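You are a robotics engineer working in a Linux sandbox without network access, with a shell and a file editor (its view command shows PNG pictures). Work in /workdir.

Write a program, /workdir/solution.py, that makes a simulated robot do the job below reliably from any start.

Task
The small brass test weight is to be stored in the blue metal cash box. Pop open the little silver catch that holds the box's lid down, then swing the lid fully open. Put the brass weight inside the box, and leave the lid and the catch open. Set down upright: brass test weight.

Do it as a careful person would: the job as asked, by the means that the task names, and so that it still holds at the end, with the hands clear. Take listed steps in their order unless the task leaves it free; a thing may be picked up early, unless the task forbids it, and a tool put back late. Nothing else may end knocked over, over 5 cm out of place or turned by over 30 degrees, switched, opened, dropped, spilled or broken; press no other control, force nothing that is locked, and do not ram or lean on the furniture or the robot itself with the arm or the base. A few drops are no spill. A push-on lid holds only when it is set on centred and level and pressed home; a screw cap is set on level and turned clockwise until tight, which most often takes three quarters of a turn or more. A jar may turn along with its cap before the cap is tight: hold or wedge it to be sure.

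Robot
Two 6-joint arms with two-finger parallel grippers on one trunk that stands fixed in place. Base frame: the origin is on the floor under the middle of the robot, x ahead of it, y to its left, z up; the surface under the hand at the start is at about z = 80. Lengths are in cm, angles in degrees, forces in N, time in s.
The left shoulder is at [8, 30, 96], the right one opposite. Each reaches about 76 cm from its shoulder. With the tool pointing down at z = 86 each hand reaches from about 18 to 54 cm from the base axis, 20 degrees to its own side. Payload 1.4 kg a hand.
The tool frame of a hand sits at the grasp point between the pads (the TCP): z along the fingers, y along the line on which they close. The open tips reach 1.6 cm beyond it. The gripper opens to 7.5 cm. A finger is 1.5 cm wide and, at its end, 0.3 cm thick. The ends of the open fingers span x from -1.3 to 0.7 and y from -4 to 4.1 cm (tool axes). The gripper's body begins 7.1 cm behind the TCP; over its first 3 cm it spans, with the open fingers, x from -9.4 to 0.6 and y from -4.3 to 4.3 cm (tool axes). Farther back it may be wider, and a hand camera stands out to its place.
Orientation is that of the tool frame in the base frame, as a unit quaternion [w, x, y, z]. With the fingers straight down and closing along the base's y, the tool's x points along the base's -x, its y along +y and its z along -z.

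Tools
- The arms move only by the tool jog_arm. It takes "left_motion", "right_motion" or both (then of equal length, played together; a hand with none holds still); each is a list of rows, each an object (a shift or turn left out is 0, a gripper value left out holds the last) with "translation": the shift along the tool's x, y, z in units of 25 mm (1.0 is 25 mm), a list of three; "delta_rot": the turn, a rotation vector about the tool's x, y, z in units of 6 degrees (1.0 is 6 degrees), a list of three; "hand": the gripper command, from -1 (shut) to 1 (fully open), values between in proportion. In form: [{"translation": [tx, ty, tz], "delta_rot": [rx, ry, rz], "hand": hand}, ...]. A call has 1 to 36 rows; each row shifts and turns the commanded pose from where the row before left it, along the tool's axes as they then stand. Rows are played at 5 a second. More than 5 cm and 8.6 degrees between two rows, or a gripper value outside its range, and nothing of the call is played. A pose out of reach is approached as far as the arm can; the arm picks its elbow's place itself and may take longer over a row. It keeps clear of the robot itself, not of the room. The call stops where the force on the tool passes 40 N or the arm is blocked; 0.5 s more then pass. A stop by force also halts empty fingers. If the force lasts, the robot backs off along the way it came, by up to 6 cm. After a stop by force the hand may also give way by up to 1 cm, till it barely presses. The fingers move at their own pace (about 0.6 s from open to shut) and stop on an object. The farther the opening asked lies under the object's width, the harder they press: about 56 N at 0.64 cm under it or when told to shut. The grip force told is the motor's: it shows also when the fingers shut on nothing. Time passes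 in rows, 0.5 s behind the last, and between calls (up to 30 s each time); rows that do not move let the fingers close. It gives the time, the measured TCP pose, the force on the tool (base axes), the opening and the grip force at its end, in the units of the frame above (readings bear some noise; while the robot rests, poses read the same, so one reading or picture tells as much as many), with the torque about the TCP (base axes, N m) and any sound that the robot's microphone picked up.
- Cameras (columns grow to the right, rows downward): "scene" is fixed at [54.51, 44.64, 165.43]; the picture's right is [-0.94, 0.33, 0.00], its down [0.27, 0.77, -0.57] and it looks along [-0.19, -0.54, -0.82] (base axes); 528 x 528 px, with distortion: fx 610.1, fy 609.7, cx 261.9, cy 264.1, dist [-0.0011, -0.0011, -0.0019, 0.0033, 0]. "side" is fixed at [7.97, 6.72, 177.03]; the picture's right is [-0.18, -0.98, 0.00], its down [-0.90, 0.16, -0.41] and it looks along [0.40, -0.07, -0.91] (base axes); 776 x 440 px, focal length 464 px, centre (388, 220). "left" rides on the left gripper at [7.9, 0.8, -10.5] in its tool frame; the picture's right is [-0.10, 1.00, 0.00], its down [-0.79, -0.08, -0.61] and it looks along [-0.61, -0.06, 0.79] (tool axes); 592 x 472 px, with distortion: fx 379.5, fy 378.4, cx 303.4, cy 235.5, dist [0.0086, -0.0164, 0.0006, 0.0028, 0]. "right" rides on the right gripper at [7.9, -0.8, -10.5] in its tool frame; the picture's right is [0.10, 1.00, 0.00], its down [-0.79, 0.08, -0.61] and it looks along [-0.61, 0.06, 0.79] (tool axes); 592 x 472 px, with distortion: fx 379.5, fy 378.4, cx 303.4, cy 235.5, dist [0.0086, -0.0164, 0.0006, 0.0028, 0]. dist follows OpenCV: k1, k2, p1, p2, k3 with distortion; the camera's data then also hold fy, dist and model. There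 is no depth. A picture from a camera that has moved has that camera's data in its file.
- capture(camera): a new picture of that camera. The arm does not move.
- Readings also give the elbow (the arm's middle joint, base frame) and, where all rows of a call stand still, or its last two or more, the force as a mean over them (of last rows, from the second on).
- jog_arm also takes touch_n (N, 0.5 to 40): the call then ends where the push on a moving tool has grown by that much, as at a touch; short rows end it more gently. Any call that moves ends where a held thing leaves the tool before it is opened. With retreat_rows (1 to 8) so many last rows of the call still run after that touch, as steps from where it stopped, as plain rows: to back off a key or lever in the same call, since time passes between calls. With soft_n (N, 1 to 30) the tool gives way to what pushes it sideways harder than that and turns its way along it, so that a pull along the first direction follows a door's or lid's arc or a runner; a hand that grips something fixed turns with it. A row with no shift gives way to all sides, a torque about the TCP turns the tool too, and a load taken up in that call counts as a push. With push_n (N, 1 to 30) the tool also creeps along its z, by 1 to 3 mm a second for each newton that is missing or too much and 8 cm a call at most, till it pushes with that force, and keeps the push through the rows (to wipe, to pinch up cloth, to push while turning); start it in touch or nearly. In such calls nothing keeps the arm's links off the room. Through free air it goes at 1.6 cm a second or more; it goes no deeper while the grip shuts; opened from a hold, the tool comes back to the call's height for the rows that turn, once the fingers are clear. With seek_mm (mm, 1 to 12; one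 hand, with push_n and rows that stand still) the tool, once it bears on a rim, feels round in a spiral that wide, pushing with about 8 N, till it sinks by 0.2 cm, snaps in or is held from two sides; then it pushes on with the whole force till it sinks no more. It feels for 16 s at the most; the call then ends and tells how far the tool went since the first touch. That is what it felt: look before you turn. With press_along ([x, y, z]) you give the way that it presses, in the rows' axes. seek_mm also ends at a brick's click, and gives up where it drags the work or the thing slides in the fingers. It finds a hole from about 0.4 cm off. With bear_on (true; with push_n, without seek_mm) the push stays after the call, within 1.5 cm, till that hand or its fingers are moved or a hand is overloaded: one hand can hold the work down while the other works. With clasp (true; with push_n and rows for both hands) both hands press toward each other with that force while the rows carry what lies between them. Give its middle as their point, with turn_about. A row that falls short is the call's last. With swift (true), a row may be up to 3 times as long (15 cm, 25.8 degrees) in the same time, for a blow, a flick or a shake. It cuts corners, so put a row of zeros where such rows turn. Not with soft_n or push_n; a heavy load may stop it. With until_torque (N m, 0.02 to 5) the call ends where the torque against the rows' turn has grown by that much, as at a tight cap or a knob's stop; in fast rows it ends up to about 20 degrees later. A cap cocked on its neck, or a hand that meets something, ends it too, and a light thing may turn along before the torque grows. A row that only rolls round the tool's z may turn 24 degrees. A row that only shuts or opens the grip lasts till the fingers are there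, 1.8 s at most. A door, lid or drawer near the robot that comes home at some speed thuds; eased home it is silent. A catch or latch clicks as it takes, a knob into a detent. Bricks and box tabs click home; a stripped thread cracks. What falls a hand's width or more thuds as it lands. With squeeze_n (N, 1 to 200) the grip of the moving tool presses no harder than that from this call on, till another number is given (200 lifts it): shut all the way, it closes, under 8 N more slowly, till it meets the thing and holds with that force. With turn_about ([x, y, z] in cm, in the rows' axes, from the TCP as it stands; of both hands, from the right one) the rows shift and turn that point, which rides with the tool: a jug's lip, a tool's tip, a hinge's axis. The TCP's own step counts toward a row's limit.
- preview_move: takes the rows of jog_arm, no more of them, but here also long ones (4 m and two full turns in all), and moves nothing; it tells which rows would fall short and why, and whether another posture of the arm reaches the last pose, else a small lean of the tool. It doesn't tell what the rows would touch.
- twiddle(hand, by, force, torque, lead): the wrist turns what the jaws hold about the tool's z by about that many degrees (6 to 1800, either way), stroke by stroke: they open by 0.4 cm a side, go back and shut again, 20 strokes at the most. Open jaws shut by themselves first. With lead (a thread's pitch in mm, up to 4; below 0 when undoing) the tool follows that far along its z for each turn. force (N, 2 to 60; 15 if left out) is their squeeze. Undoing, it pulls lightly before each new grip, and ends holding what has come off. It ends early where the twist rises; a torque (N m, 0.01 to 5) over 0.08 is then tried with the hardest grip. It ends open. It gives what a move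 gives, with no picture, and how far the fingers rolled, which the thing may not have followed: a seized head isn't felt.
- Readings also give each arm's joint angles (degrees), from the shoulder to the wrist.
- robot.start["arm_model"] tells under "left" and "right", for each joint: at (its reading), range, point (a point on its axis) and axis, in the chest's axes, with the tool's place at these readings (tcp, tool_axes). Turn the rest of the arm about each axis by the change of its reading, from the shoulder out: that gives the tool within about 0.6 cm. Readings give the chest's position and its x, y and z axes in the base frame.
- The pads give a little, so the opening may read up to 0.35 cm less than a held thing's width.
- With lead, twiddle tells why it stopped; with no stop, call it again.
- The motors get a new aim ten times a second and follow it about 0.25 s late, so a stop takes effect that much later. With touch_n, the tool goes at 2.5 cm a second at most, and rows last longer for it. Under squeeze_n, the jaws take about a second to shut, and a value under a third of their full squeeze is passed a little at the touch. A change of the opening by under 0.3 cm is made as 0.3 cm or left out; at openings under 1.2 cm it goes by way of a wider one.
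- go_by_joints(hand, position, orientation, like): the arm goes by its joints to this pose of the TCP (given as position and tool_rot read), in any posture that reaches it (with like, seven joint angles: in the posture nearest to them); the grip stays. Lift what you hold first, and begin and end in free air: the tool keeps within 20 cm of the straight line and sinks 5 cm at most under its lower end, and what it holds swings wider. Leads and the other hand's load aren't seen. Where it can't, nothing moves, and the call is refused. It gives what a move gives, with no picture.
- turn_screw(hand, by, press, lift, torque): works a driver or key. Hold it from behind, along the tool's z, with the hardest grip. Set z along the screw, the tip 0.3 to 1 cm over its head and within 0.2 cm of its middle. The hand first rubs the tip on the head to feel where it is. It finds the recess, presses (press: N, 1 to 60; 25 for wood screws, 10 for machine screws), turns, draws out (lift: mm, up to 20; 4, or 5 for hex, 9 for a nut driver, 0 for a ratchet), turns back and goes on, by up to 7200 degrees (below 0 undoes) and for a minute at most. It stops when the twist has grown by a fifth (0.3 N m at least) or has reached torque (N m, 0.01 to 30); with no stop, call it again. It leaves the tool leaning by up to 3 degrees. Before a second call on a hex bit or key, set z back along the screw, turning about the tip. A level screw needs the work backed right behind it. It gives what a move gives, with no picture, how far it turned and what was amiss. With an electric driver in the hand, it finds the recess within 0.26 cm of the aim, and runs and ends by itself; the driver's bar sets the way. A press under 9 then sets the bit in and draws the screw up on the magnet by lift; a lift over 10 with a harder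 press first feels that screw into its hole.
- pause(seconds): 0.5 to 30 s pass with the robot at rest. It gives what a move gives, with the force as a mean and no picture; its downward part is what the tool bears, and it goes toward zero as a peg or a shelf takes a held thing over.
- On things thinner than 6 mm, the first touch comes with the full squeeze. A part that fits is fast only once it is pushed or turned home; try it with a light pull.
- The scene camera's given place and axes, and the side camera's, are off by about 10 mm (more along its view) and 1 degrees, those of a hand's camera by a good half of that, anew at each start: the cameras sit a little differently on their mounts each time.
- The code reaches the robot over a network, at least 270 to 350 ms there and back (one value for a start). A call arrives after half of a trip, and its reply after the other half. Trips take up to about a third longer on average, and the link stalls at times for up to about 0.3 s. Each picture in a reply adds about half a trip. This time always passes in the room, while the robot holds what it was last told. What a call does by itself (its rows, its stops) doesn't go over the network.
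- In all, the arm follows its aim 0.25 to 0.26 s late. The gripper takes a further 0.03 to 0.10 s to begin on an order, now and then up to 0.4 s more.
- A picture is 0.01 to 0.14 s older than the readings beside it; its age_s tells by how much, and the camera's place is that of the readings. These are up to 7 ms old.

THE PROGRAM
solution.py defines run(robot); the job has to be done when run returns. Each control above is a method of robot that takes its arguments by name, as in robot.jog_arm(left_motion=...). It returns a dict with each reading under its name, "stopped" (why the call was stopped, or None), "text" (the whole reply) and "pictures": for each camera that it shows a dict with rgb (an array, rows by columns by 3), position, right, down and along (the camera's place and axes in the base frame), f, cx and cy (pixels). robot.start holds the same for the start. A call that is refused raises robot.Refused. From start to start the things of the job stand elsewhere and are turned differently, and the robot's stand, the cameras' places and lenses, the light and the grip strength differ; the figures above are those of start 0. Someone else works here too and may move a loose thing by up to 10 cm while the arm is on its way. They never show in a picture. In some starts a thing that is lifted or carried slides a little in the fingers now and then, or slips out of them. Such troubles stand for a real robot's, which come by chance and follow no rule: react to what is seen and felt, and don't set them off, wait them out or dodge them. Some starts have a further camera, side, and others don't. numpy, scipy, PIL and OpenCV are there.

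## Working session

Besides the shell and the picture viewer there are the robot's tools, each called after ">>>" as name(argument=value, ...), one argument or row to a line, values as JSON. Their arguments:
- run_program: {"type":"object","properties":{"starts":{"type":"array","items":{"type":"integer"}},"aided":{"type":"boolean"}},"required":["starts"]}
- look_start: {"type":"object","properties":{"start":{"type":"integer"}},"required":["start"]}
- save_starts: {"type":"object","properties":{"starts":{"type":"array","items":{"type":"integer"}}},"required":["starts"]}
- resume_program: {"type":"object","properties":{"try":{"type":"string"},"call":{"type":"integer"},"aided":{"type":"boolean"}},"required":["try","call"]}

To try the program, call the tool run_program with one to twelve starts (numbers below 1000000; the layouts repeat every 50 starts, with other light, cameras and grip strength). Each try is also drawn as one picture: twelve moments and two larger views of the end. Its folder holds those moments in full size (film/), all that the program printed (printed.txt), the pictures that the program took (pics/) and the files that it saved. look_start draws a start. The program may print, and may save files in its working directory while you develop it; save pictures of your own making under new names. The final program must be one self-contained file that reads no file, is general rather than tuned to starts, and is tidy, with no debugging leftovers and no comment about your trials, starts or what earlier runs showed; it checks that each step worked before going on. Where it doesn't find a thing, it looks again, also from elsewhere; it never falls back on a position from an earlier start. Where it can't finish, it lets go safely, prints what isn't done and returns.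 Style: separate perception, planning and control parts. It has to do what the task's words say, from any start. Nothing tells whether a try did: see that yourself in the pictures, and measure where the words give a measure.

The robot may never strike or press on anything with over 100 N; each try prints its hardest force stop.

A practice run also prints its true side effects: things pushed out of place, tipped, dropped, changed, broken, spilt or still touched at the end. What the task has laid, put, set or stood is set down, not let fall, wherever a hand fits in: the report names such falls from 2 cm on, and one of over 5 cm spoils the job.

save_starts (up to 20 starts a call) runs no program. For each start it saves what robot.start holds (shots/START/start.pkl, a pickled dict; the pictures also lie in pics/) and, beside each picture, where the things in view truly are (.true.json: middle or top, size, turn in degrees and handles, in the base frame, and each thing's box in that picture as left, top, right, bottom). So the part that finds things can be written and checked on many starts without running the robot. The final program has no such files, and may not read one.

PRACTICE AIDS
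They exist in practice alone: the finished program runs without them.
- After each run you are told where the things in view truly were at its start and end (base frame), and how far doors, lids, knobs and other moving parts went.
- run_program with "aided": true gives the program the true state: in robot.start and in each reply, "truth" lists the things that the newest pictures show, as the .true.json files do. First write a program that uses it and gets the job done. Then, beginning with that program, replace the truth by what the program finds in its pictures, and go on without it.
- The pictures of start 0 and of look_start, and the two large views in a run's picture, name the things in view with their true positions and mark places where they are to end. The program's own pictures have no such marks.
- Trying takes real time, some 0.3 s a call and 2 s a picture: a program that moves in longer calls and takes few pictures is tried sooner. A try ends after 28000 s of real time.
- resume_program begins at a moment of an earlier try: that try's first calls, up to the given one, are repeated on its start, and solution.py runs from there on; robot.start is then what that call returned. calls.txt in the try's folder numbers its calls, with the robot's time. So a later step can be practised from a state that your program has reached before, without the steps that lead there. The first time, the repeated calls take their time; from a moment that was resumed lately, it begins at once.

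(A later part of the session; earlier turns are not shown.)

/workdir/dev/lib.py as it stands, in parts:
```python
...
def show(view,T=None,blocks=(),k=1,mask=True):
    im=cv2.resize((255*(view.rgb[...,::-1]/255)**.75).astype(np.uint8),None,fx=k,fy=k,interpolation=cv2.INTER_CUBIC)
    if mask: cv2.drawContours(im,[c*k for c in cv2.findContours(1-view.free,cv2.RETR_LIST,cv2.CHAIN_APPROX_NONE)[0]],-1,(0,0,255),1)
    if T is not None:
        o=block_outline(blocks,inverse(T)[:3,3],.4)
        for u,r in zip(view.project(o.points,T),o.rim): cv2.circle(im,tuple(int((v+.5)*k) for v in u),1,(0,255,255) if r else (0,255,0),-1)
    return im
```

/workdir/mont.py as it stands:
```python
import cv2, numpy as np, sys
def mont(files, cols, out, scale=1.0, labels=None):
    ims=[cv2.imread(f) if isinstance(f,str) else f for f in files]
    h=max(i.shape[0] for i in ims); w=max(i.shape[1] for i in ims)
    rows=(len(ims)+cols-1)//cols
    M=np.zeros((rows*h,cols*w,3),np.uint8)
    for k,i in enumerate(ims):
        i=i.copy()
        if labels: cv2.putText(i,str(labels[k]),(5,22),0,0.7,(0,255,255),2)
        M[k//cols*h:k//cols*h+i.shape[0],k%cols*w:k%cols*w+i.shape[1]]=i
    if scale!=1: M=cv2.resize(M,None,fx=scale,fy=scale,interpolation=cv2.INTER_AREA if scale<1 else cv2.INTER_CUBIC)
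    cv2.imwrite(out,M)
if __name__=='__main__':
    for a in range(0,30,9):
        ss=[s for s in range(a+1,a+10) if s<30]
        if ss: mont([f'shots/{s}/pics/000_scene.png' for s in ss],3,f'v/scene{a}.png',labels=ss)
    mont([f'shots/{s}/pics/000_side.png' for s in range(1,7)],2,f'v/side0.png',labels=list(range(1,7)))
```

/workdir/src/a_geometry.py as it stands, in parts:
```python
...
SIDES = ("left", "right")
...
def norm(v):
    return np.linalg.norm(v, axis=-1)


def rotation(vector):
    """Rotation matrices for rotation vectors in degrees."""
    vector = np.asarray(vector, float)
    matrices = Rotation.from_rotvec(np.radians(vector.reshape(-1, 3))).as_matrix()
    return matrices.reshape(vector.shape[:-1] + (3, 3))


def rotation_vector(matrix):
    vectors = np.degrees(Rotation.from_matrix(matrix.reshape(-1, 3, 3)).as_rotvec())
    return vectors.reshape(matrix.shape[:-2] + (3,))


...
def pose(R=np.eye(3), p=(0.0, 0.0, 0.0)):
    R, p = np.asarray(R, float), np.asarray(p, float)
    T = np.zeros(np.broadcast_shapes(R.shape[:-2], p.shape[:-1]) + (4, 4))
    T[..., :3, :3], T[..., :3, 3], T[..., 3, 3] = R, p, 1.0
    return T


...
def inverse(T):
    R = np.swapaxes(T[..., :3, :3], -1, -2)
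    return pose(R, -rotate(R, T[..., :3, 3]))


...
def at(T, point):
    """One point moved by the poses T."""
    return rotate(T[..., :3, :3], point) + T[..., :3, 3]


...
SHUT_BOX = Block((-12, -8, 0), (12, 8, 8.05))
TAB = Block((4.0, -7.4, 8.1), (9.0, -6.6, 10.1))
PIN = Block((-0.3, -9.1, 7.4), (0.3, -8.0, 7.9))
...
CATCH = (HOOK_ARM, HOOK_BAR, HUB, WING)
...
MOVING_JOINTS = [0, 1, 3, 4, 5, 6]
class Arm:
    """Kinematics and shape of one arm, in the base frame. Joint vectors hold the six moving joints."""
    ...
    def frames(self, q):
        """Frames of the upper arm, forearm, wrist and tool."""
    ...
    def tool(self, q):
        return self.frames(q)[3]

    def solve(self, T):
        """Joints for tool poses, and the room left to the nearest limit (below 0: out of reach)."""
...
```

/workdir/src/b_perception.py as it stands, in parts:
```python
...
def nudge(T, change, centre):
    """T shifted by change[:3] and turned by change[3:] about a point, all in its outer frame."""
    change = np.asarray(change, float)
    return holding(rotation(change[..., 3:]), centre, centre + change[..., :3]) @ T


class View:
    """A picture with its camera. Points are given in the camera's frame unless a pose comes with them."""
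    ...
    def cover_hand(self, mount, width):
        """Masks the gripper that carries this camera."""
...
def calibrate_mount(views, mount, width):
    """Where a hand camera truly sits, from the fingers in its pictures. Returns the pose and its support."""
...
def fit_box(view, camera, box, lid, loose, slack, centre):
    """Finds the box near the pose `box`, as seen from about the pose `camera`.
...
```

```bash
cd /workdir; cat > dev/a1.py <<'E'
from lib import *
out={};ims=[]
for s in (3,14,34):
    st,B,log,looks=pickle.load(open(f'runs/007_start{s}/data.pkl','rb'))
    for h in SIDES:
        L=[l for l in looks if l[0]==h];views=[View(l[1],h) for l in L]
        M0=inverse(L[0][3])@views[0].frame
        ms=[calibrate_mount([v],M0,7.5) for v in views[:6]]
        print(s,h,'mount',[(np.r_[(m[:3,3]-M0[:3,3]),rotation_vector(m[:3,:3]@M0[:3,:3].T)].round(2).tolist(),round(u,2)) for m,u in ms])
        M=max(ms,key=lambda m:m[1])[0]
        for l,v in zip(L,views):
            v.cover_hand(M,7.5);t=time.time()
            f=fit_box(v,l[3]@M,B,0,(0.3,0.5),(0.5,3.0),l[3][:3,3])
            Tt=B@inverse(f.relative)@inverse(M);R=l[3]
            e=Tt[:3,3]-R[:3,3];E=rotation_vector(R[:3,:3].T@Tt[:3,:3]);Eb=rotation_vector(Tt[:3,:3]@R[:3,:3].T)
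            print(f'  sup {f.support:.2f} con {f.contrast:.2f} e',e,'Etool',E,'Ebase',Eb,'sd',np.sqrt(np.diag(f.covariance)),np.round(l[2])[MOVING_JOINTS],f'{time.time()-t:.1f}')
            out.setdefault((s,h),[]).append((R,Tt,f.support))
            if s==3: ims.append(show(v,f.relative,(SHUT_BOX,TAB,PIN)+CATCH))
pickle.dump(out,open('dev/err.pkl','wb'));mont(ims[::2],4,'v/a.png',.75)
E
python3 dev/a1.py
```

```text
3 left mount [([-1.06, 0.34, -0.05, 0.05, -0.41, -0.08], np.float64(0.86)), ([-1.07, 0.34, -0.06, 0.1, -0.36, -0.13], np.float64(0.84)), ([-1.09, 0.35, -0.08, 0.08, -0.35, -0.07], np.float64(0.9)), ([-1.08, 0.36, -0.04, 0.14, -0.43, -0.07], np.float64(0.93)), ([-1.08, 0.35, -0.04, 0.13, -0.44, -0.07], np.float64(0.92)), ([-1.08, 0.35, -0.04, 0.13, -0.43, -0.08], np.float64(0.93))]
  sup 0.95 con 0.48 e [ 0.13  0.6  -0.3 ] Etool [-2.42 -1.    3.3 ] Ebase [ 4.1  -0.67 -0.65] sd [0.11 0.08 0.08 0.16 0.22 0.28] [ 56.  12.  98.  41. 124.  55.] 0.2
  sup 0.97 con 0.49 e [ 0.21  0.72 -0.3 ] Etool [-2.29 -1.18  3.33] Ebase [ 4.06 -0.86 -0.7 ] sd [0.12 0.06 0.06 0.14 0.22 0.28] [ 58.  13.  95.  43. 125.  58.] 0.2
  sup 0.95 con 0.62 e [ 0.11 -0.09 -0.2 ] Etool [1.16 1.71 3.39] Ebase [ 3.56 -1.42 -1.03] sd [0.22 0.09 0.13 0.26 0.39 0.28] [  79.   32.   73.   69.  146. -103.] 0.2
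  sup 0.75 con 0.72 e [-0.55  0.55  0.03] Etool [-1.81  2.06  2.58] Ebase [ 0.76 -2.73 -2.48] sd [0.2  0.17 0.09 0.8  0.72 0.22] [  49.   40.   60.   60.  110. -105.] 0.2
  sup 0.88 con 0.70 e [ 0.03 -0.05 -0.15] Etool [1.4  1.61 3.05] Ebase [ 3.35 -0.55 -1.54] sd [0.19 0.13 0.05 0.52 0.56 0.17] [  53.   46.   47.   70.  118. -102.] 0.2
  sup 0.90 con 0.71 e [ 0.22  0.21 -0.32] Etool [1.66 1.15 2.72] Ebase [ 3.13 -0.03 -1.28] sd [0.14 0.1  0.03 0.47 0.45 0.16] [  54.   45.   52.   67.  118. -102.] 0.2
  sup 0.94 con 0.61 e [ 0.17  0.14 -0.58] Etool [1.64 1.16 0.18] Ebase [ 1.69  0.78 -0.76] sd [0.04 0.05 0.05 0.16 0.12 0.11] [ 13.  31.  69.  62.  50. -89.] 0.3
  sup 0.92 con 0.72 e [ 0.13  0.2  -0.25] Etool [1.72 0.94 2.24] Ebase [ 2.72  0.08 -1.2 ] sd [0.14 0.09 0.04 0.38 0.47 0.11] [  49.   44.   48.   70.  108. -103.] 0.2
  sup 0.92 con 0.68 e [ 0.21  0.05 -0.15] Etool [1.61 1.38 2.89] Ebase [ 3.34  0.05 -1.3 ] sd [0.22 0.15 0.05 0.57 0.68 0.18] [ 52.  45.  47.  71. 119. -97.] 0.2
  sup 0.88 con 0.67 e [ 0.02  0.13 -0.06] Etool [0.91 1.64 2.76] Ebase [ 2.96 -0.56 -1.44] sd [0.28 0.23 0.07 0.8  0.86 0.23] [ 52.  45.  44.  73. 119. -96.] 0.1
  sup 0.88 con 0.60 e [ 0.12  0.21 -0.57] Etool [1.62 0.46 2.87] Ebase [ 3.18  0.07 -0.96] sd [0.03 0.12 0.05 0.45 0.14 0.14] [ 47.   5. 121.   4. 108. -96.] 0.2
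  sup 0.76 con 0.56 e [-0.42  0.83  0.05] Etool [-4.07 -2.33  0.7 ] Ebase [3.99 1.9  1.71] sd [0.26 0.12 0.06 0.15 0.22 0.74] [ 55.  10. 161. -59.  99.  96.] 0.2
3 right mount [([0.73, 0.09, -0.0, 0.28, -0.11, -0.1], np.float64(0.91)), ([0.73, 0.09, -0.02, 0.29, -0.09, -0.11], np.float64(0.9)), ([0.72, 0.1, 0.02, 0.29, -0.07, -0.05], np.float64(0.92)), ([0.71, 0.1, 0.03, 0.27, -0.06, -0.03], np.float64(0.95)), ([0.71, 0.1, 0.02, 0.31, -0.06, -0.05], np.float64(0.91)), ([0.72, 0.11, 0.02, 0.32, -0.08, -0.02], np.float64(0.92))]
  sup 0.85 con 0.50 e [ 0.16 -0.54 -0.41] Etool [ 1.48  0.88 -1.01] Ebase [-1.61  1.09 -0.42] sd [0.11 0.04 0.03 0.13 0.19 0.35] [ 54.  13. 101.  39. 131.  51.] 0.2
  sup 0.85 con 0.49 e [ 0.13 -0.41 -0.39] Etool [ 1.59  0.77 -0.96] Ebase [-1.65  1.   -0.55] sd [0.12 0.04 0.03 0.13 0.19 0.36] [ 54.  14. 102.  37. 131.  51.] 0.2
  sup 0.91 con 0.67 e [ 0.23 -0.58 -0.33] Etool [ 2.13 -0.35 -0.61] Ebase [-1.86  1.05 -0.7 ] sd [0.05 0.05 0.05 0.12 0.16 0.21] [ 55.  21.  86.  63. 123.  91.] 0.2
  sup 0.79 con 0.54 e [-0.13 -0.11 -0.06] Etool [-0.06  0.69  1.01] Ebase [-0.24  1.08 -0.53] sd [0.03 0.03 0.03 0.15 0.1  0.1 ] [  6.  15. 101.  42.  53. -32.] 0.2
  sup 0.88 con 0.51 e [-0.01 -0.45 -0.42] Etool [ 1.57  1.09 -0.48] Ebase [-1.79  0.77 -0.32] sd [0.13 0.05 0.06 0.17 0.23 0.27] [ 44. -11. 112.  39.  98.  32.] 0.2
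  sup 0.90 con 0.50 e [-0.07 -0.36 -0.4 ] Etool [ 1.41  1.24 -0.37] Ebase [-1.63  0.96 -0.27] sd [0.13 0.05 0.05 0.15 0.22 0.27] [ 46.  -8. 110.  39.  99.  32.] 0.2
  sup 0.81 con 0.52 e [ 0.2  -0.04 -0.06] Etool [-0.47  0.51  1.38] Ebase [ 0.44  1.44 -0.32] sd [0.04 0.04 0.05 0.16 0.11 0.1 ] [ -3.  25.  96.  52.  37. -13.] 0.2
  sup 0.91 con 0.51 e [ 0.11 -0.53 -0.39] Etool [ 1.6   0.81 -0.87] Ebase [-1.65  1.04 -0.41] sd [0.08 0.04 0.03 0.13 0.17 0.24] [ 52.  21.  88.  50. 126.  53.] 0.2
  sup 0.88 con 0.54 e [ 0.26 -0.15 -0.15] Etool [ 0.54 -0.04  1.46] Ebase [0.25 1.53 0.14] sd [0.05 0.06 0.09 0.2  0.17 0.13] [ -9.   3. 146. -13.  16. 104.] 0.2
  sup 0.87 con 0.51 e [ 0.26 -0.17 -0.28] Etool [ 0.65 -0.16  1.46] Ebase [0.11 1.59 0.17] sd [0.05 0.06 0.09 0.21 0.19 0.12] [ -6.   1. 148. -21.  19. 112.] 0.2
  sup 0.91 con 0.63 e [ 0.12 -0.67 -0.18] Etool [ 1.39  0.46 -0.86] Ebase [-1.35  1.   -0.25] sd [0.06 0.06 0.06 0.14 0.19 0.24] [ 56.  31.  70.  72. 129.  73.] 0.2
  sup 0.86 con 0.85 e [ 0.15 -0.46 -0.01] Etool [ 1.61 -0.16  1.24] Ebase [-0.09  2.03 -0.09] sd [0.25 0.17 0.12 0.37 0.51 0.14] [ 10.   8.  80.  72.  57. 103.] 0.2
14 left mount [([-0.17, -0.1, 0.39, -0.21, 0.02, 0.32], np.float64(0.92)), ([-0.16, -0.1, 0.38, -0.2, -0.0, 0.29], np.float64(0.9)), ([-0.19, -0.07, 0.4, -0.04, -0.05, 0.28], np.float64(0.92)), ([-0.18, -0.12, 0.4, -0.32, 0.09, 0.21], np.float64(0.87)), ([-0.17, -0.12, 0.39, -0.31, 0.03, 0.22], np.float64(0.89)), ([-0.17, -0.12, 0.4, -0.31, 0.01, 0.22], np.float64(0.9))]
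  sup 0.89 con 0.63 e [ 0.36  0.75 -0.34] Etool [-0.98  1.63  4.6 ] Ebase [ 4.08  0.67 -2.79] sd [0.03 0.04 0.05 0.15 0.11 0.1 ] [ 48.  34.  65.  53. 114.  10.] 0.3
  sup 0.89 con 0.60 e [ 0.37  0.8  -0.3 ] Etool [-1.04  1.51  4.71] Ebase [ 4.14  0.49 -2.85] sd [0.03 0.04 0.05 0.17 0.11 0.1 ] [ 50.  36.  59.  57. 115.  12.] 0.3
  sup 0.94 con 0.69 e [ 0.3   0.04 -0.39] Etool [0.94 0.86 5.36] Ebase [ 5.33  0.5  -1.3 ] sd [0.12 0.3  0.14 0.61 0.29 0.23] [  67.   43.   48.   70.  153. -104.] 0.2
  sup 0.89 con 0.53 e [ 0.06  0.42 -0.46] Etool [-0.47  1.97  4.73] Ebase [ 4.06  0.13 -3.16] sd [0.11 0.05 0.08 0.18 0.4  0.21] [ 43.  46.  44.  61. 104. -17.] 0.2
  sup 0.75 con 0.49 e [-0.02  0.46 -0.6 ] Etool [-0.36  2.1   4.02] Ebase [ 3.44 -0.06 -2.98] sd [0.14 0.05 0.05 0.21 0.37 0.28] [ 36.  44.  50.  56.  91. -18.] 0.2
  sup 0.74 con 0.53 e [ 0.08  0.63 -0.63] Etool [-0.54  2.09  3.64] Ebase [ 3.37 -0.12 -2.56] sd [0.11 0.05 0.04 0.19 0.3  0.24] [ 36.  42.  57.  52.  91. -18.] 0.2
  sup 0.76 con 0.46 e [ 0.08  0.09 -0.46] Etool [1.4  1.18 1.39] Ebase [ 1.23 -0.18 -1.93] sd [0.09 0.07 0.05 0.18 0.14 0.26] [ 12.  51.  43.  74.  42. -76.] 0.2
  sup 0.73 con 0.37 e [ 0.17  0.44 -0.52] Etool [0.55 1.8  1.46] Ebase [ 1.78 -0.58 -1.47] sd [0.09 0.05 0.04 0.17 0.15 0.3 ] [ 20.  50.  46.  61.  46. -54.] 0.2
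  sup 0.85 con 0.55 e [ 0.43  0.92 -0.36] Etool [-1.18  0.97  5.69] Ebase [ 4.83  1.14 -3.18] sd [0.03 0.04 0.03 0.15 0.11 0.12] [ 59.  50.  45.  66. 129.  37.] 0.2
  sup 0.89 con 0.62 e [ 0.49  0.75 -0.18] Etool [-1.59  0.91  5.27] Ebase [ 4.86  0.86 -2.6 ] sd [0.04 0.08 0.04 0.25 0.11 0.21] [ 60.  48.  44.  68. 129.  37.] 0.2
  sup 0.83 con 0.56 e [-0.49 -0.03 -1.88] Etool [ 5.46 -4.81  2.66] Ebase [-6.45 -3.35 -2.69] sd [0.42 0.42 0.03 0.12 0.08 2.18] [ 15.  19. 115.  -5.  34.  -0.] 0.2
  sup 0.91 con 0.70 e [ 0.7   0.27 -1.12] Etool [-2.21 -1.32  2.79] Ebase [ 3.69 -0.88 -0.06] sd [0.04 0.05 0.04 0.13 0.11 0.13] [ 32.  22. 153. -71.  68. 103.] 0.3
14 right mount [([0.43, 0.15, -0.59, -0.16, 0.12, 0.03], np.float64(0.9)), ([0.42, 0.15, -0.58, -0.17, 0.14, 0.03], np.float64(0.91)), ([0.45, 0.16, -0.65, -0.15, 0.08, 0.05], np.float64(0.74)), ([0.44, 0.16, -0.6, -0.03, 0.07, -0.05], np.float64(0.92)), ([0.47, 0.18, -0.6, 0.08, -0.05, -0.03], np.float64(0.79)), ([0.46, 0.19, -0.59, 0.08, -0.03, -0.0], np.float64(0.83))]
  sup 0.79 con 0.54 e [ 0.1  -0.51 -0.61] Etool [ 1.26  2.71 -2.36] Ebase [-3.22  1.34  1.53] sd [0.03 0.06 0.04 0.24 0.15 0.16] [ 24.   5. 110.  24.  82.  10.] 0.2
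  sup 0.79 con 0.55 e [ 0.08 -0.38 -0.62] Etool [ 1.    2.61 -2.54] Ebase [-3.1   1.2   1.78] sd [0.04 0.07 0.04 0.25 0.16 0.15] [ 24.   5. 110.  22.  82.  10.] 0.2
  sup 0.88 con 0.57 e [ 0.12 -0.66 -0.41] Etool [ 1.27 -1.04 -4.46] Ebase [-4.15  1.61  1.66] sd [0.04 0.04 0.04 0.13 0.09 0.12] [ 49.  11. 110.  38. 136.  99.] 0.2
  sup 0.91 con 0.78 e [-0.54  0.01 -1.44] Etool [-5.3  -0.14 -6.39] Ebase [ 1.34 -8.19  0.42] sd [0.09 0.1  0.02 0.11 0.08 0.75] [ -5.  29. 151. -71.  26.  77.] 0.2
  sup 0.59 con 0.60 e [ 0.08  0.51 -0.43] Etool [ 1.99 -2.52  0.03] Ebase [-2.2   1.77 -1.52] sd [0.09 0.14 0.09 0.4  0.18 0.3 ] [ 14.   7. 162. -64.  60. 105.] 0.2
  sup 0.92 con 0.59 e [ 0.59  0.09 -1.11] Etool [ 2.07 -1.23 -1.42] Ebase [-2.71  0.67 -0.02] sd [0.06 0.07 0.06 0.29 0.13 0.17] [ 17.  10. 161. -66.  63. 106.] 0.2
  sup 0.77 con 0.73 e [ 0.68  0.43 -0.72] Etool [ 1.5  -1.02 -0.55] Ebase [-1.71  0.27 -0.79] sd [0.04 0.07 0.03 0.18 0.11 0.27] [ -3.  28. 153. -73.  30.  79.] 0.2
  sup 0.82 con 0.61 e [ 0.62  0.06 -0.96] Etool [ 1.53 -1.35 -0.75] Ebase [-2.05  0.68 -0.24] sd [0.03 0.05 0.03 0.22 0.12 0.22] [  4.  20. 158. -67.  47. 105.] 0.2
  sup 0.78 con 0.60 e [ 0.78  0.11 -0.82] Etool [-0.26 -0.09  0.32] Ebase [ 0.28  0.18 -0.26] sd [0.05 0.05 0.06 0.19 0.13 0.15] [-13.  22. 151. -60.  17. 103.] 0.2
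  sup 0.75 con 0.60 e [ 0.81  0.34 -0.59] Etool [ 0.67 -0.62 -0.4 ] Ebase [-0.99  0.07 -0.08] sd [0.05 0.05 0.06 0.21 0.14 0.13] [-10.  20. 153. -64.  20. 108.] 0.2
  sup 0.88 con 0.54 e [ 0.19 -0.51  0.05] Etool [ 1.63 -0.04 -4.7 ] Ebase [-4.12  2.17  1.73] sd [0.05 0.03 0.05 0.13 0.14 0.11] [ 49.  30.  76.  67. 141.  60.] 0.2
  sup 0.87 con 0.72 e [0.42 0.53 0.19] Etool [ 2.27 -2.65 -1.25] Ebase [-2.72  1.46  2.05] sd [0.24 0.15 0.13 0.33 0.52 0.16] [ -3.  21.  69.  73.  49. 102.] 0.2
34 left mount [([0.25, -0.31, 0.79, 0.43, 0.06, -0.0], np.float64(0.91)), ([0.25, -0.31, 0.79, 0.42, 0.09, -0.01], np.float64(0.89)), ([0.23, -0.29, 0.81, 0.53, 0.06, -0.01], np.float64(0.95)), ([0.24, -0.32, 0.8, 0.33, 0.1, -0.03], np.float64(0.9)), ([0.23, -0.32, 0.81, 0.4, 0.1, -0.05], np.float64(0.89)), ([0.22, -0.32, 0.81, 0.38, 0.13, -0.05], np.float64(0.89))]
  sup 0.79 con 0.68 e [-0.29 -0.08 -0.04] Etool [ 0.17 -0.36 -0.81] Ebase [-0.81 -0.16  0.36] sd [0.05 0.05 0.05 0.15 0.15 0.1 ] [ 54.  24.  82.  48. 123.   2.] 0.3
  sup 0.91 con 0.58 e [-0.41 -0.09 -0.14] Etool [-0.27 -0.53 -0.71] Ebase [-0.59 -0.58  0.41] sd [0.04 0.05 0.05 0.19 0.13 0.1 ] [ 56.  26.  76.  51. 124.   5.] 0.3
  sup 0.78 con 0.76 e [-0.67  0.22 -0.1 ] Etool [-1.05 -0.2  -1.12] Ebase [-1.46 -0.37  0.36] sd [0.28 0.14 0.09 0.33 0.59 0.16] [  50.   30.   51.   73.  115. -104.] 0.2
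  sup 0.90 con 0.48 e [-0.42 -0.04  0.02] Etool [-0.24 -0.89 -0.31] Ebase [-0.67 -0.63  0.3 ] sd [0.14 0.03 0.03 0.17 0.35 0.27] [ 38.  45.  43.  70.  88. -17.] 0.2
  sup 0.97 con 0.55 e [-0.19  0.16 -0.05] Etool [ 0.81 -0.8  -0.71] Ebase [-0.69 -0.78  0.85] sd [0.04 0.03 0.05 0.15 0.16 0.11] [37. 30. 75. 54. 84. 58.] 0.3
  sup 0.97 con 0.63 e [-0.17  0.15 -0.07] Etool [ 0.76 -0.73 -0.73] Ebase [-0.67 -0.68  0.85] sd [0.02 0.02 0.04 0.13 0.12 0.08] [38. 28. 80. 50. 84. 58.] 0.3
  sup 0.82 con 0.38 e [-0.2   0.16  0.08] Etool [ 0.28 -0.78 -0.28] Ebase [-0.85  0.01  0.19] sd [0.1  0.08 0.09 0.21 0.23 0.24] [ 19.  43.  42.  72.  59. -34.] 0.2
  sup 0.76 con 0.46 e [-0.39  0.14 -0.04] Etool [-0.13 -0.56 -0.33] Ebase [-0.46 -0.31  0.36] sd [0.13 0.03 0.03 0.19 0.28 0.33] [ 35.  31.  72.  47.  81. -13.] 0.2
  sup 0.92 con 0.58 e [-0.37 -0.12 -0.28] Etool [-0.01 -0.42 -1.16] Ebase [-0.92 -0.47  0.68] sd [0.03 0.03 0.05 0.17 0.11 0.09] [ 58.  48.  40.  76. 127.  12.] 0.3
  sup 0.93 con 0.58 e [-0.38 -0.09 -0.27] Etool [ 0.04 -0.41 -1.04] Ebase [-0.87 -0.41  0.58] sd [0.03 0.03 0.05 0.18 0.12 0.09] [ 58.  49.  38.  78. 127.  12.] 0.3
  sup 0.95 con 0.62 e [-0.3   0.09 -0.18] Etool [ 1.4  -3.36  1.03] Ebase [-3.1  -0.96 -1.95] sd [0.53 0.52 0.02 0.09 0.08 1.97] [ 19.  14. 122.  -6.  39. -39.] 0.2
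  sup 0.94 con 0.75 e [-0.35  0.37  0.31] Etool [ 0.15  0.05 -0.21] Ebase [-0.24  0.09  0.04] sd [0.04 0.05 0.04 0.13 0.1  0.11] [ 34.  20. 160. -74.  66.  99.] 0.3
34 right mount [([0.4, -0.29, 0.67, -0.41, -0.04, 0.31], np.float64(0.97)), ([0.4, -0.28, 0.67, -0.4, -0.05, 0.33], np.float64(0.96)), ([0.36, -0.33, 0.68, -0.63, -0.01, 0.27], np.float64(0.96)), ([0.39, -0.31, 0.66, -0.45, -0.08, 0.29], np.float64(0.96)), ([0.4, -0.27, 0.7, -0.39, -0.11, 0.36], np.float64(0.94)), ([0.4, -0.27, 0.7, -0.4, -0.11, 0.36], np.float64(0.92))]
  sup 0.91 con 0.64 e [-0.58 -0.21  0.61] Etool [-1.52 -0.81 -3.01] Ebase [-0.75 -3.25  0.96] sd [0.04 0.05 0.03 0.18 0.1  0.15] [  5.  -8. 153. -14.  54.  60.] 0.2
  sup 0.89 con 0.63 e [-0.62 -0.25  0.61] Etool [-1.57 -0.74 -2.87] Ebase [-0.6  -3.16  0.95] sd [0.04 0.05 0.03 0.18 0.1  0.16] [  5.  -7. 153. -16.  54.  60.] 0.2
  sup 0.90 con 0.65 e [-0.6   0.09  0.38] Etool [-2.3  -0.3  -2.63] Ebase [-0.61 -3.26  1.15] sd [0.03 0.04 0.06 0.18 0.16 0.08] [ 20.  -5. 126.  27.  73. 104.] 0.2
  sup 0.72 con 0.70 e [-0.56 -0.06  0.17] Etool [-0.69 -1.01 -4.01] Ebase [-0.72 -4.08  0.67] sd [0.04 0.08 0.04 0.22 0.13 0.26] [ -6.  12. 134.   9.  27.  32.] 0.2
  sup 0.94 con 0.68 e [-0.7   0.12  0.54] Etool [-1.97 -0.49 -2.75] Ebase [-0.79 -3.25  0.68] sd [0.05 0.06 0.08 0.19 0.17 0.11] [ 25. -23. 144.   6.  73.  97.] 0.2
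  sup 0.92 con 0.67 e [-0.79  0.19  0.45] Etool [-1.94 -0.27 -2.88] Ebase [-0.74 -3.25  0.98] sd [0.05 0.05 0.08 0.18 0.17 0.11] [ 28. -20. 143.   4.  76.  98.] 0.2
  sup 0.87 con 0.66 e [-0.94 -0.14  0.55] Etool [-0.86  0.2  -3.44] Ebase [-0.69 -3.45  0.53] sd [0.03 0.06 0.03 0.21 0.11 0.19] [ -5.  17. 153. -46.  24.  87.] 0.2
  sup 0.98 con 0.56 e [-0.33  0.13  0.62] Etool [-1.56 -0.26 -2.25] Ebase [-0.44 -2.41  1.25] sd [0.05 0.06 0.08 0.33 0.22 0.1 ] [ 19.   7. 109.  39.  71. 101.] 0.2
  sup 0.93 con 0.51 e [-0.88 -0.19  0.35] Etool [-0.83  0.72 -3.27] Ebase [-0.86 -3.27  0.69] sd [0.05 0.13 0.1  0.39 0.15 0.18] [-14.  -2. 147. -16.  24. 102.] 0.2
  sup 0.94 con 0.52 e [-0.92 -0.21  0.41] Etool [-0.85  0.8  -3.19] Ebase [-0.75 -3.24  0.68] sd [0.05 0.15 0.1  0.45 0.17 0.18] [-11.  -5. 149. -20.  26. 107.] 0.2
  sup 0.94 con 0.58 e [-0.46  0.38 -0.13] Etool [-1.01  0.29  0.2 ] Ebase [ 0.74 -0.25  0.72] sd [0.05 0.05 0.03 0.13 0.1  0.19] [ 60.  45.  60.  74. 144.  97.] 0.2
  sup 0.85 con 0.66 e [-0.68  0.5   0.37] Etool [-2.64 -0.43 -2.12] Ebase [-0.07 -3.08  1.46] sd [0.13 0.11 0.11 0.26 0.3  0.12] [26.  8. 75. 76. 85. 98.] 0.2
```

View /workdir/v/a.png

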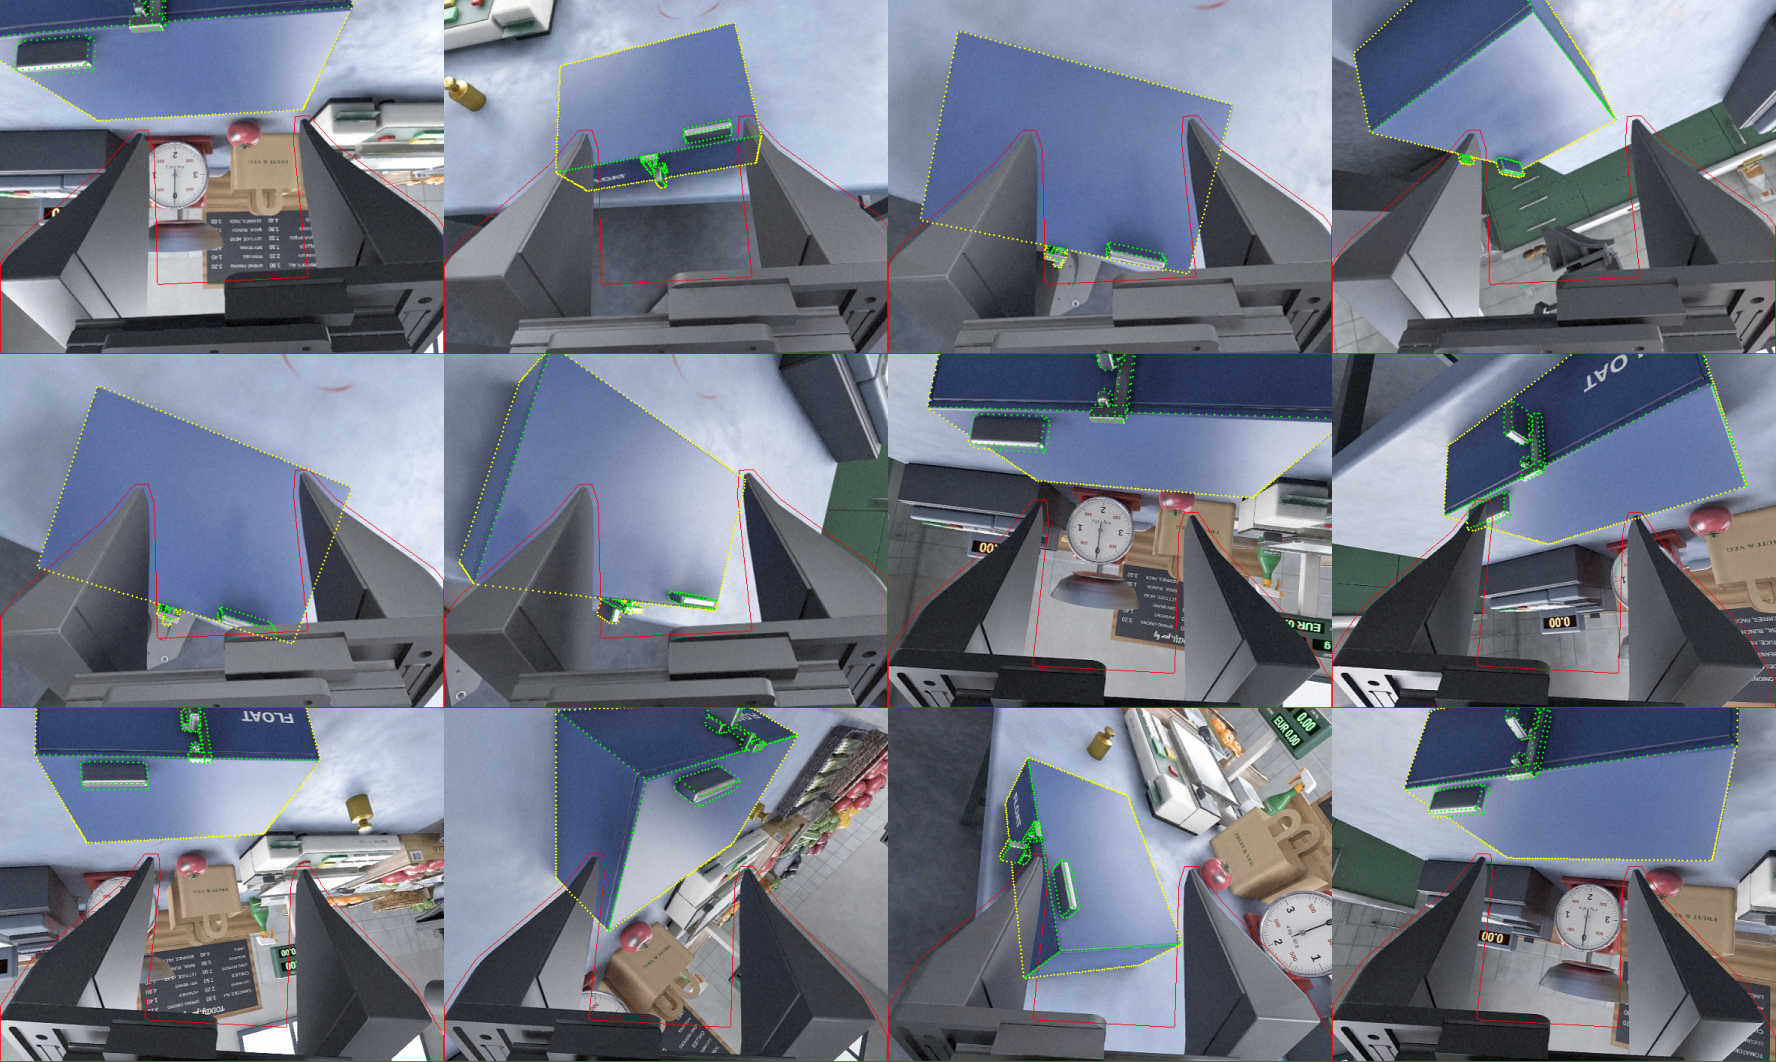

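```bash
cd /workdir; cat > dev/a2.py <<'E'
from lib import *
from scipy.optimize import least_squares
out=pickle.load(open('dev/err.pkl','rb'))
def model(kind,x,arm,q):
    d=x[:6].copy()+0*q
    n=6
    if 'g' in kind: d=d+x[n:n+6]*(q-np.array([20,25,100,20,90,0]))/57.3; n+=6
    if 's' in kind:
        u,f,w,T=arm.frames(q);c=at(T,(-4,0,-10))
        lev=[np.zeros(len(q))]
        ax=u[:,:3,1]
        for F in (u,f,w): lev.append((np.cross(c-F[:,:3,3],-Z)*ax).sum(-1)/30)
        wc=at(T,-arm.reach);lev.append((np.cross(c-wc,-Z)*w[:,:3,0]).sum(-1)/30*arm.sign);lev.append(lev[0])
        d=d+x[n:n+6]*np.array(lev).T;n+=6
    T=arm.tool(q+d)
    if 't' in kind: T=T@pose(rotation(x[n:n+3]),x[n+3:n+6]*.1);n+=6
    if 'b' in kind: T=nudge(T,np.r_[x[n:n+3]*.3,x[n+3:n+6]*.3],np.array([45,0,90.]));n+=6
    if 'r' in kind: T=pose(rotation(x[n:n+3])@T[:,:3,:3],T[:,:3,3]);n+=6
    return T
for (s,h),L in out.items():
    st=pickle.load(open(f'runs/007_start{s}/data.pkl','rb'))[0];arm=Arm(st,h)
    R=np.array([l[0] for l in L]);Tt=np.array([l[1] for l in L]);q=arm.solve(R)[0]
    print(s,h)
    for kind in ('','t','b','s','g','tb','sb','gb','rb'):
        def res(x,raw=False):
            T=model(kind,x,arm,q);r=np.c_[(T[:,:3,3]-Tt[:,:3,3])/.1,rotation_vector(T[:,:3,:3]@np.swapaxes(Tt[:,:3,:3],1,2))/.3]
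            return r if raw else np.r_[r.ravel(),x/3]
        f=least_squares(res,np.zeros(6+6*len(kind)),loss='soft_l1');r=res(f.x,True)
        print(f'   {kind:3s} pos {np.median(norm(r[:,:3]))*.1:.2f} rot {np.median(norm(r[:,3:]))*.3:.2f}',f.x.round(1))
E
python3 dev/a2.py
```

```text
3 left
       pos 0.22 rot 0.69 [ 0.2  0.6 -0.1  0.8  1.7 -2. ]
   t   pos 0.21 rot 0.49 [ 0.1  0.8 -0.2  1.   1.9 -1.5 -0.3 -0.3  0.5 -0.8  1.2 -1.1]
   b   pos 0.18 rot 0.56 [ 0.4  1.4  1.2 -0.1  1.4 -1.3  1.2  0.   4.4 -0.7 -2.2 -0.7]
   s   pos 0.20 rot 0.64 [ 0.2  1.6  2.5  0.4  1.5 -2.  -0.  -0.6 -2.6  2.4 -2.3  0. ]
   g   pos 0.16 rot 0.51 [ 0.2  1.  -0.4  1.2  1.5 -1.9 -0.   0.9  1.2  0.4  0.4 -0. ]
   tb  pos 0.18 rot 0.41 [ 0.5  1.6  1.2 -0.2  1.6 -0.5 -0.5 -0.4  0.4  0.4  0.1  1.   1.1  0.3  5.3  0.4 -2.3 -1. ]
   sb  pos 0.18 rot 0.55 [ 0.4  3.2  1.  -0.3  1.4 -1.3  0.  -1.2 -0.5 -0.1 -2.8  0.   0.2  0.8  3.3  0.8 -0.1 -0.8]
   gb  pos 0.19 rot 0.58 [ 0.4  2.2  1.1 -1.3  1.3 -1.4 -0.3 -1.7 -0.8 -0.6  0.5  0.  -0.2  1.2  5.7  0.8 -0.6 -0.8]
   rb  pos 0.18 rot 0.52 [ 0.3  1.4  1.3 -0.2  1.2 -1.1  1.2 -0.1  4.6 -1.  -1.7 -0.6  0.3 -0.4 -0.2  0.   0.   0. ]
3 right
       pos 0.15 rot 0.44 [-0.5  0.9 -0.8  1.6 -0.1 -0.3]
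   t   pos 0.13 rot 0.25 [-0.5  0.6 -0.6  1.6 -0.4 -0.1  0.4 -0.2 -0.2 -0.8  0.2  1.4]
   b   pos 0.12 rot 0.35 [-0.5  0.6 -0.3  1.6 -0.3 -0.   1.   0.2  0.6 -0.5 -1.5  0.2]
   s   pos 0.12 rot 0.37 [-0.5  1.  -1.1  1.5 -0.1 -0.3 -0.  -0.1  0.2  0.9 -2.2  0. ]
   g   pos 0.11 rot 0.29 [-0.4  1.  -1.   1.7 -0.1 -0.3 -0.3 -0.2  0.2  0.2  0.2  0.1]
   tb  pos 0.09 rot 0.20 [-0.4  0.5  0.   1.5 -0.4  0.1  0.4 -0.1 -0.1 -0.4  0.3 -0.4  1.2  0.2  0.7  0.  -1.4  0.3]
   sb  pos 0.09 rot 0.28 [-0.5  0.6  0.   1.6 -0.4 -0.1  0.  -0.  -0.6  1.3 -1.1  0.   0.8  0.1 -0.2 -1.1 -0.9  0.2]
   gb  pos 0.10 rot 0.23 [-0.4  1.2 -1.   1.8 -0.4 -0.1 -0.4  0.1  0.5  0.4 -0.1  0.1  0.6 -0.2  0.8 -0.6 -2.   0.3]
   rb  pos 0.11 rot 0.27 [-0.4  0.5  0.   1.5 -0.8  0.3  1.5  0.2  1.2  2.1 -1.6  0.5 -1.3 -0.3 -0.2  0.   0.   0. ]
14 left
       pos 0.29 rot 0.48 [-0.1  1.1 -1.1  1.8  0.8 -3.9]
   t   pos 0.18 rot 0.42 [-0.2  0.5 -0.3  1.6  0.8 -2.3 -0.   0.1  1.7 -2.3  0.5  2.3]
   b   pos 0.22 rot 0.47 [ 0.1 -0.5  1.5  1.2  0.8 -3.4  2.4 -0.9 -0.1  0.3 -0.9 -0.4]
   s   pos 0.27 rot 0.50 [-0.2  1.3 -1.4  1.8  0.7 -4.   0.  -0.1  0.3  0.2 -1.5  0. ]
   g   pos 0.24 rot 0.61 [ 0.1  1.3 -0.9  1.5  0.8 -4.  -0.5  0.2  0.7  0.7  0.  -0.4]
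   tb  pos 0.16 rot 0.46 [ 0.1 -0.1  0.8  1.7  0.9 -1.5  0.  -0.1  1.9 -0.9 -0.3 -0.2  2.5 -0.5 -0.2  0.1 -0.8 -0.7]
   sb  pos 0.23 rot 0.53 [ 0.1 -0.6  1.5  1.4  0.8 -3.4  0.   0.   0.3 -0.7  0.9 -0.   2.8 -1.1  0.2 -0.2 -1.6 -0.4]
   gb  pos 0.22 rot 0.44 [ 0.  -1.3  2.4  1.2  0.8 -3.5  0.3  0.2 -0.4 -0.3 -0.1 -0.2  3.2 -1.5 -0.3  0.1 -1.2 -0.2]
   rb  pos 0.22 rot 0.54 [-0.2 -0.5  1.8  0.9  0.6 -3.2  2.1 -1.6  0.4 -1.2 -2.2  0.2  0.7  0.2 -0.7  0.   0.   0. ]
14 right
       pos 0.42 rot 0.47 [ 0.2  1.4 -1.7  2.6  1.  -2.5]
   t   pos 0.27 rot 0.37 [ 0.2  1.1 -1.5  2.7  1.1 -1.4 -0.   0.2 -1.1  0.6 -0.3  1.8]
   b   pos 0.13 rot 0.39 [ 0.2  0.6 -0.1  2.1  1.  -2.5  2.   0.6  0.6  0.  -0.   0.5]
   s   pos 0.35 rot 0.41 [ 0.2  0.4 -1.8  2.5  1.  -2.5  0.   0.9  0.1  0.9 -2.2  0. ]
   g   pos 0.21 rot 0.70 [ 0.2  1.6 -2.1  2.8  1.  -2.9 -0.9 -0.5  0.5  0.5 -0.1  0.4]
   tb  pos 0.20 rot 0.37 [ 0.2  0.1  0.1  2.3  0.9 -1.6 -0.2  0.1 -0.8  1.8 -0.9 -2.5  3.2  1.  -0.3 -0.7  0.2  0.6]
   sb  pos 0.12 rot 0.35 [ 0.2  0.6 -0.4  2.   1.  -2.5  0.   0.   0.2  0.5 -0.1  0.   1.9  0.6  0.7  0.2  0.   0.5]
   gb  pos 0.15 rot 0.38 [ 0.4  1.1 -0.7  2.3  1.  -2.3 -0.3  0.2  0.8  0.7 -0.3  0.2  2.   0.2  0.9 -0.4 -1.   0.9]
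   rb  pos 0.13 rot 0.40 [ 0.5  0.6 -0.1  2.1  1.1 -2.7  2.1  0.   0.2 -2.   1.1  1.1  0.8 -0.3 -0.6  0.   0.   0. ]
34 left
       pos 0.28 rot 0.45 [ 0.1 -1.   1.9 -1.3 -0.   0.7]
   t   pos 0.20 rot 0.41 [-0.  -0.5  1.2 -1.  -0.1  0.7 -0.  -0.4  0.2  0.8 -1.2 -1.7]
   b   pos 0.14 rot 0.40 [-0.1  0.6 -0.2 -0.7 -0.4  0.7 -1.4  1.1  1.1 -0.3 -2.2 -0. ]
   s   pos 0.24 rot 0.52 [ 0.1 -1.   1.9 -1.2  0.1  0.7 -0.  -0.  -0.1 -0.7  1.8  0. ]
   g   pos 0.18 rot 0.49 [-0.2 -1.3  1.9 -1.3 -0.   0.7  0.7 -0.5 -0.8 -0.6  0.1 -0. ]
   tb  pos 0.13 rot 0.39 [-0.1  0.6 -0.1 -0.6 -0.3  0.5 -0.  -0.1  0.  -1.  -0.7 -0.3 -1.6  1.   0.8 -0.7 -1.8  0.1]
   sb  pos 0.12 rot 0.37 [-0.1  0.2 -0.1 -0.8 -0.4  0.7  0.   0.4  0.2  1.1  1.2  0.  -1.1  0.8  1.6 -0.8 -3.1  0. ]
   gb  pos 0.14 rot 0.37 [-0.1  0.5  0.  -0.7 -0.4  0.7  0.1  0.   0.   0.1 -0.1  0.1 -1.2  0.9  1.1 -0.4 -2.5 -0. ]
   rb  pos 0.15 rot 0.39 [-0.   0.6 -0.  -0.9 -0.4  0.6 -1.2  1.1  1.1 -1.2 -3.3 -0.1  0.3  0.4  0.1  0.   0.   0. ]
34 right
       pos 0.39 rot 0.61 [ 0.3 -2.3  2.1 -2.1  0.  -1.4]
   t   pos 0.21 rot 0.65 [-0.  -0.9  1.2 -2.1 -0.6 -1.4 -0.2 -0.7 -0.5  2.6 -1.  -3.9]
   b   pos 0.16 rot 0.44 [ 0.2  0.9  0.3 -2.2 -0.2 -1.2 -2.3 -0.9  2.8 -0.9 -4.8 -0.3]
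   s   pos 0.32 rot 0.63 [ 0.4 -4.9  2.8 -2.7  0.1 -1.3 -0.   2.5 -0.7  3.1  1.7  0. ]
   g   pos 0.23 rot 0.77 [ 0.2 -2.   2.5 -2.2 -0.1 -2.4  1.   1.  -0.4 -0.5  0.3  0.6]
   tb  pos 0.15 rot 0.44 [ 0.2  0.7  0.3 -2.  -0.3 -0.5 -0.  -0.1 -0.8 -0.2  0.3 -0.8 -2.1 -0.7  2.3 -1.1 -4.7 -0.4]
   sb  pos 0.16 rot 0.37 [ 0.1  1.7  0.8 -2.3 -0.5 -1.3 -0.  -0.6 -0.5  0.9  2.8  0.  -2.  -0.8  3.8 -1.  -6.5 -0.2]
   gb  pos 0.14 rot 0.29 [ 0.2  1.7 -0.1 -2.3 -0.4 -1.4 -0.5 -0.6 -0.1 -0.3 -0.5  0.1 -2.9 -1.1  4.6 -0.2 -6.9 -0.3]
   rb  pos 0.15 rot 0.43 [ 0.1  0.9  0.2 -2.1 -0.2 -1.1 -2.5 -0.7  2.8 -0.7 -4.8 -0.5 -0.1 -0.1  0.2  0.   0.   0. ]
```

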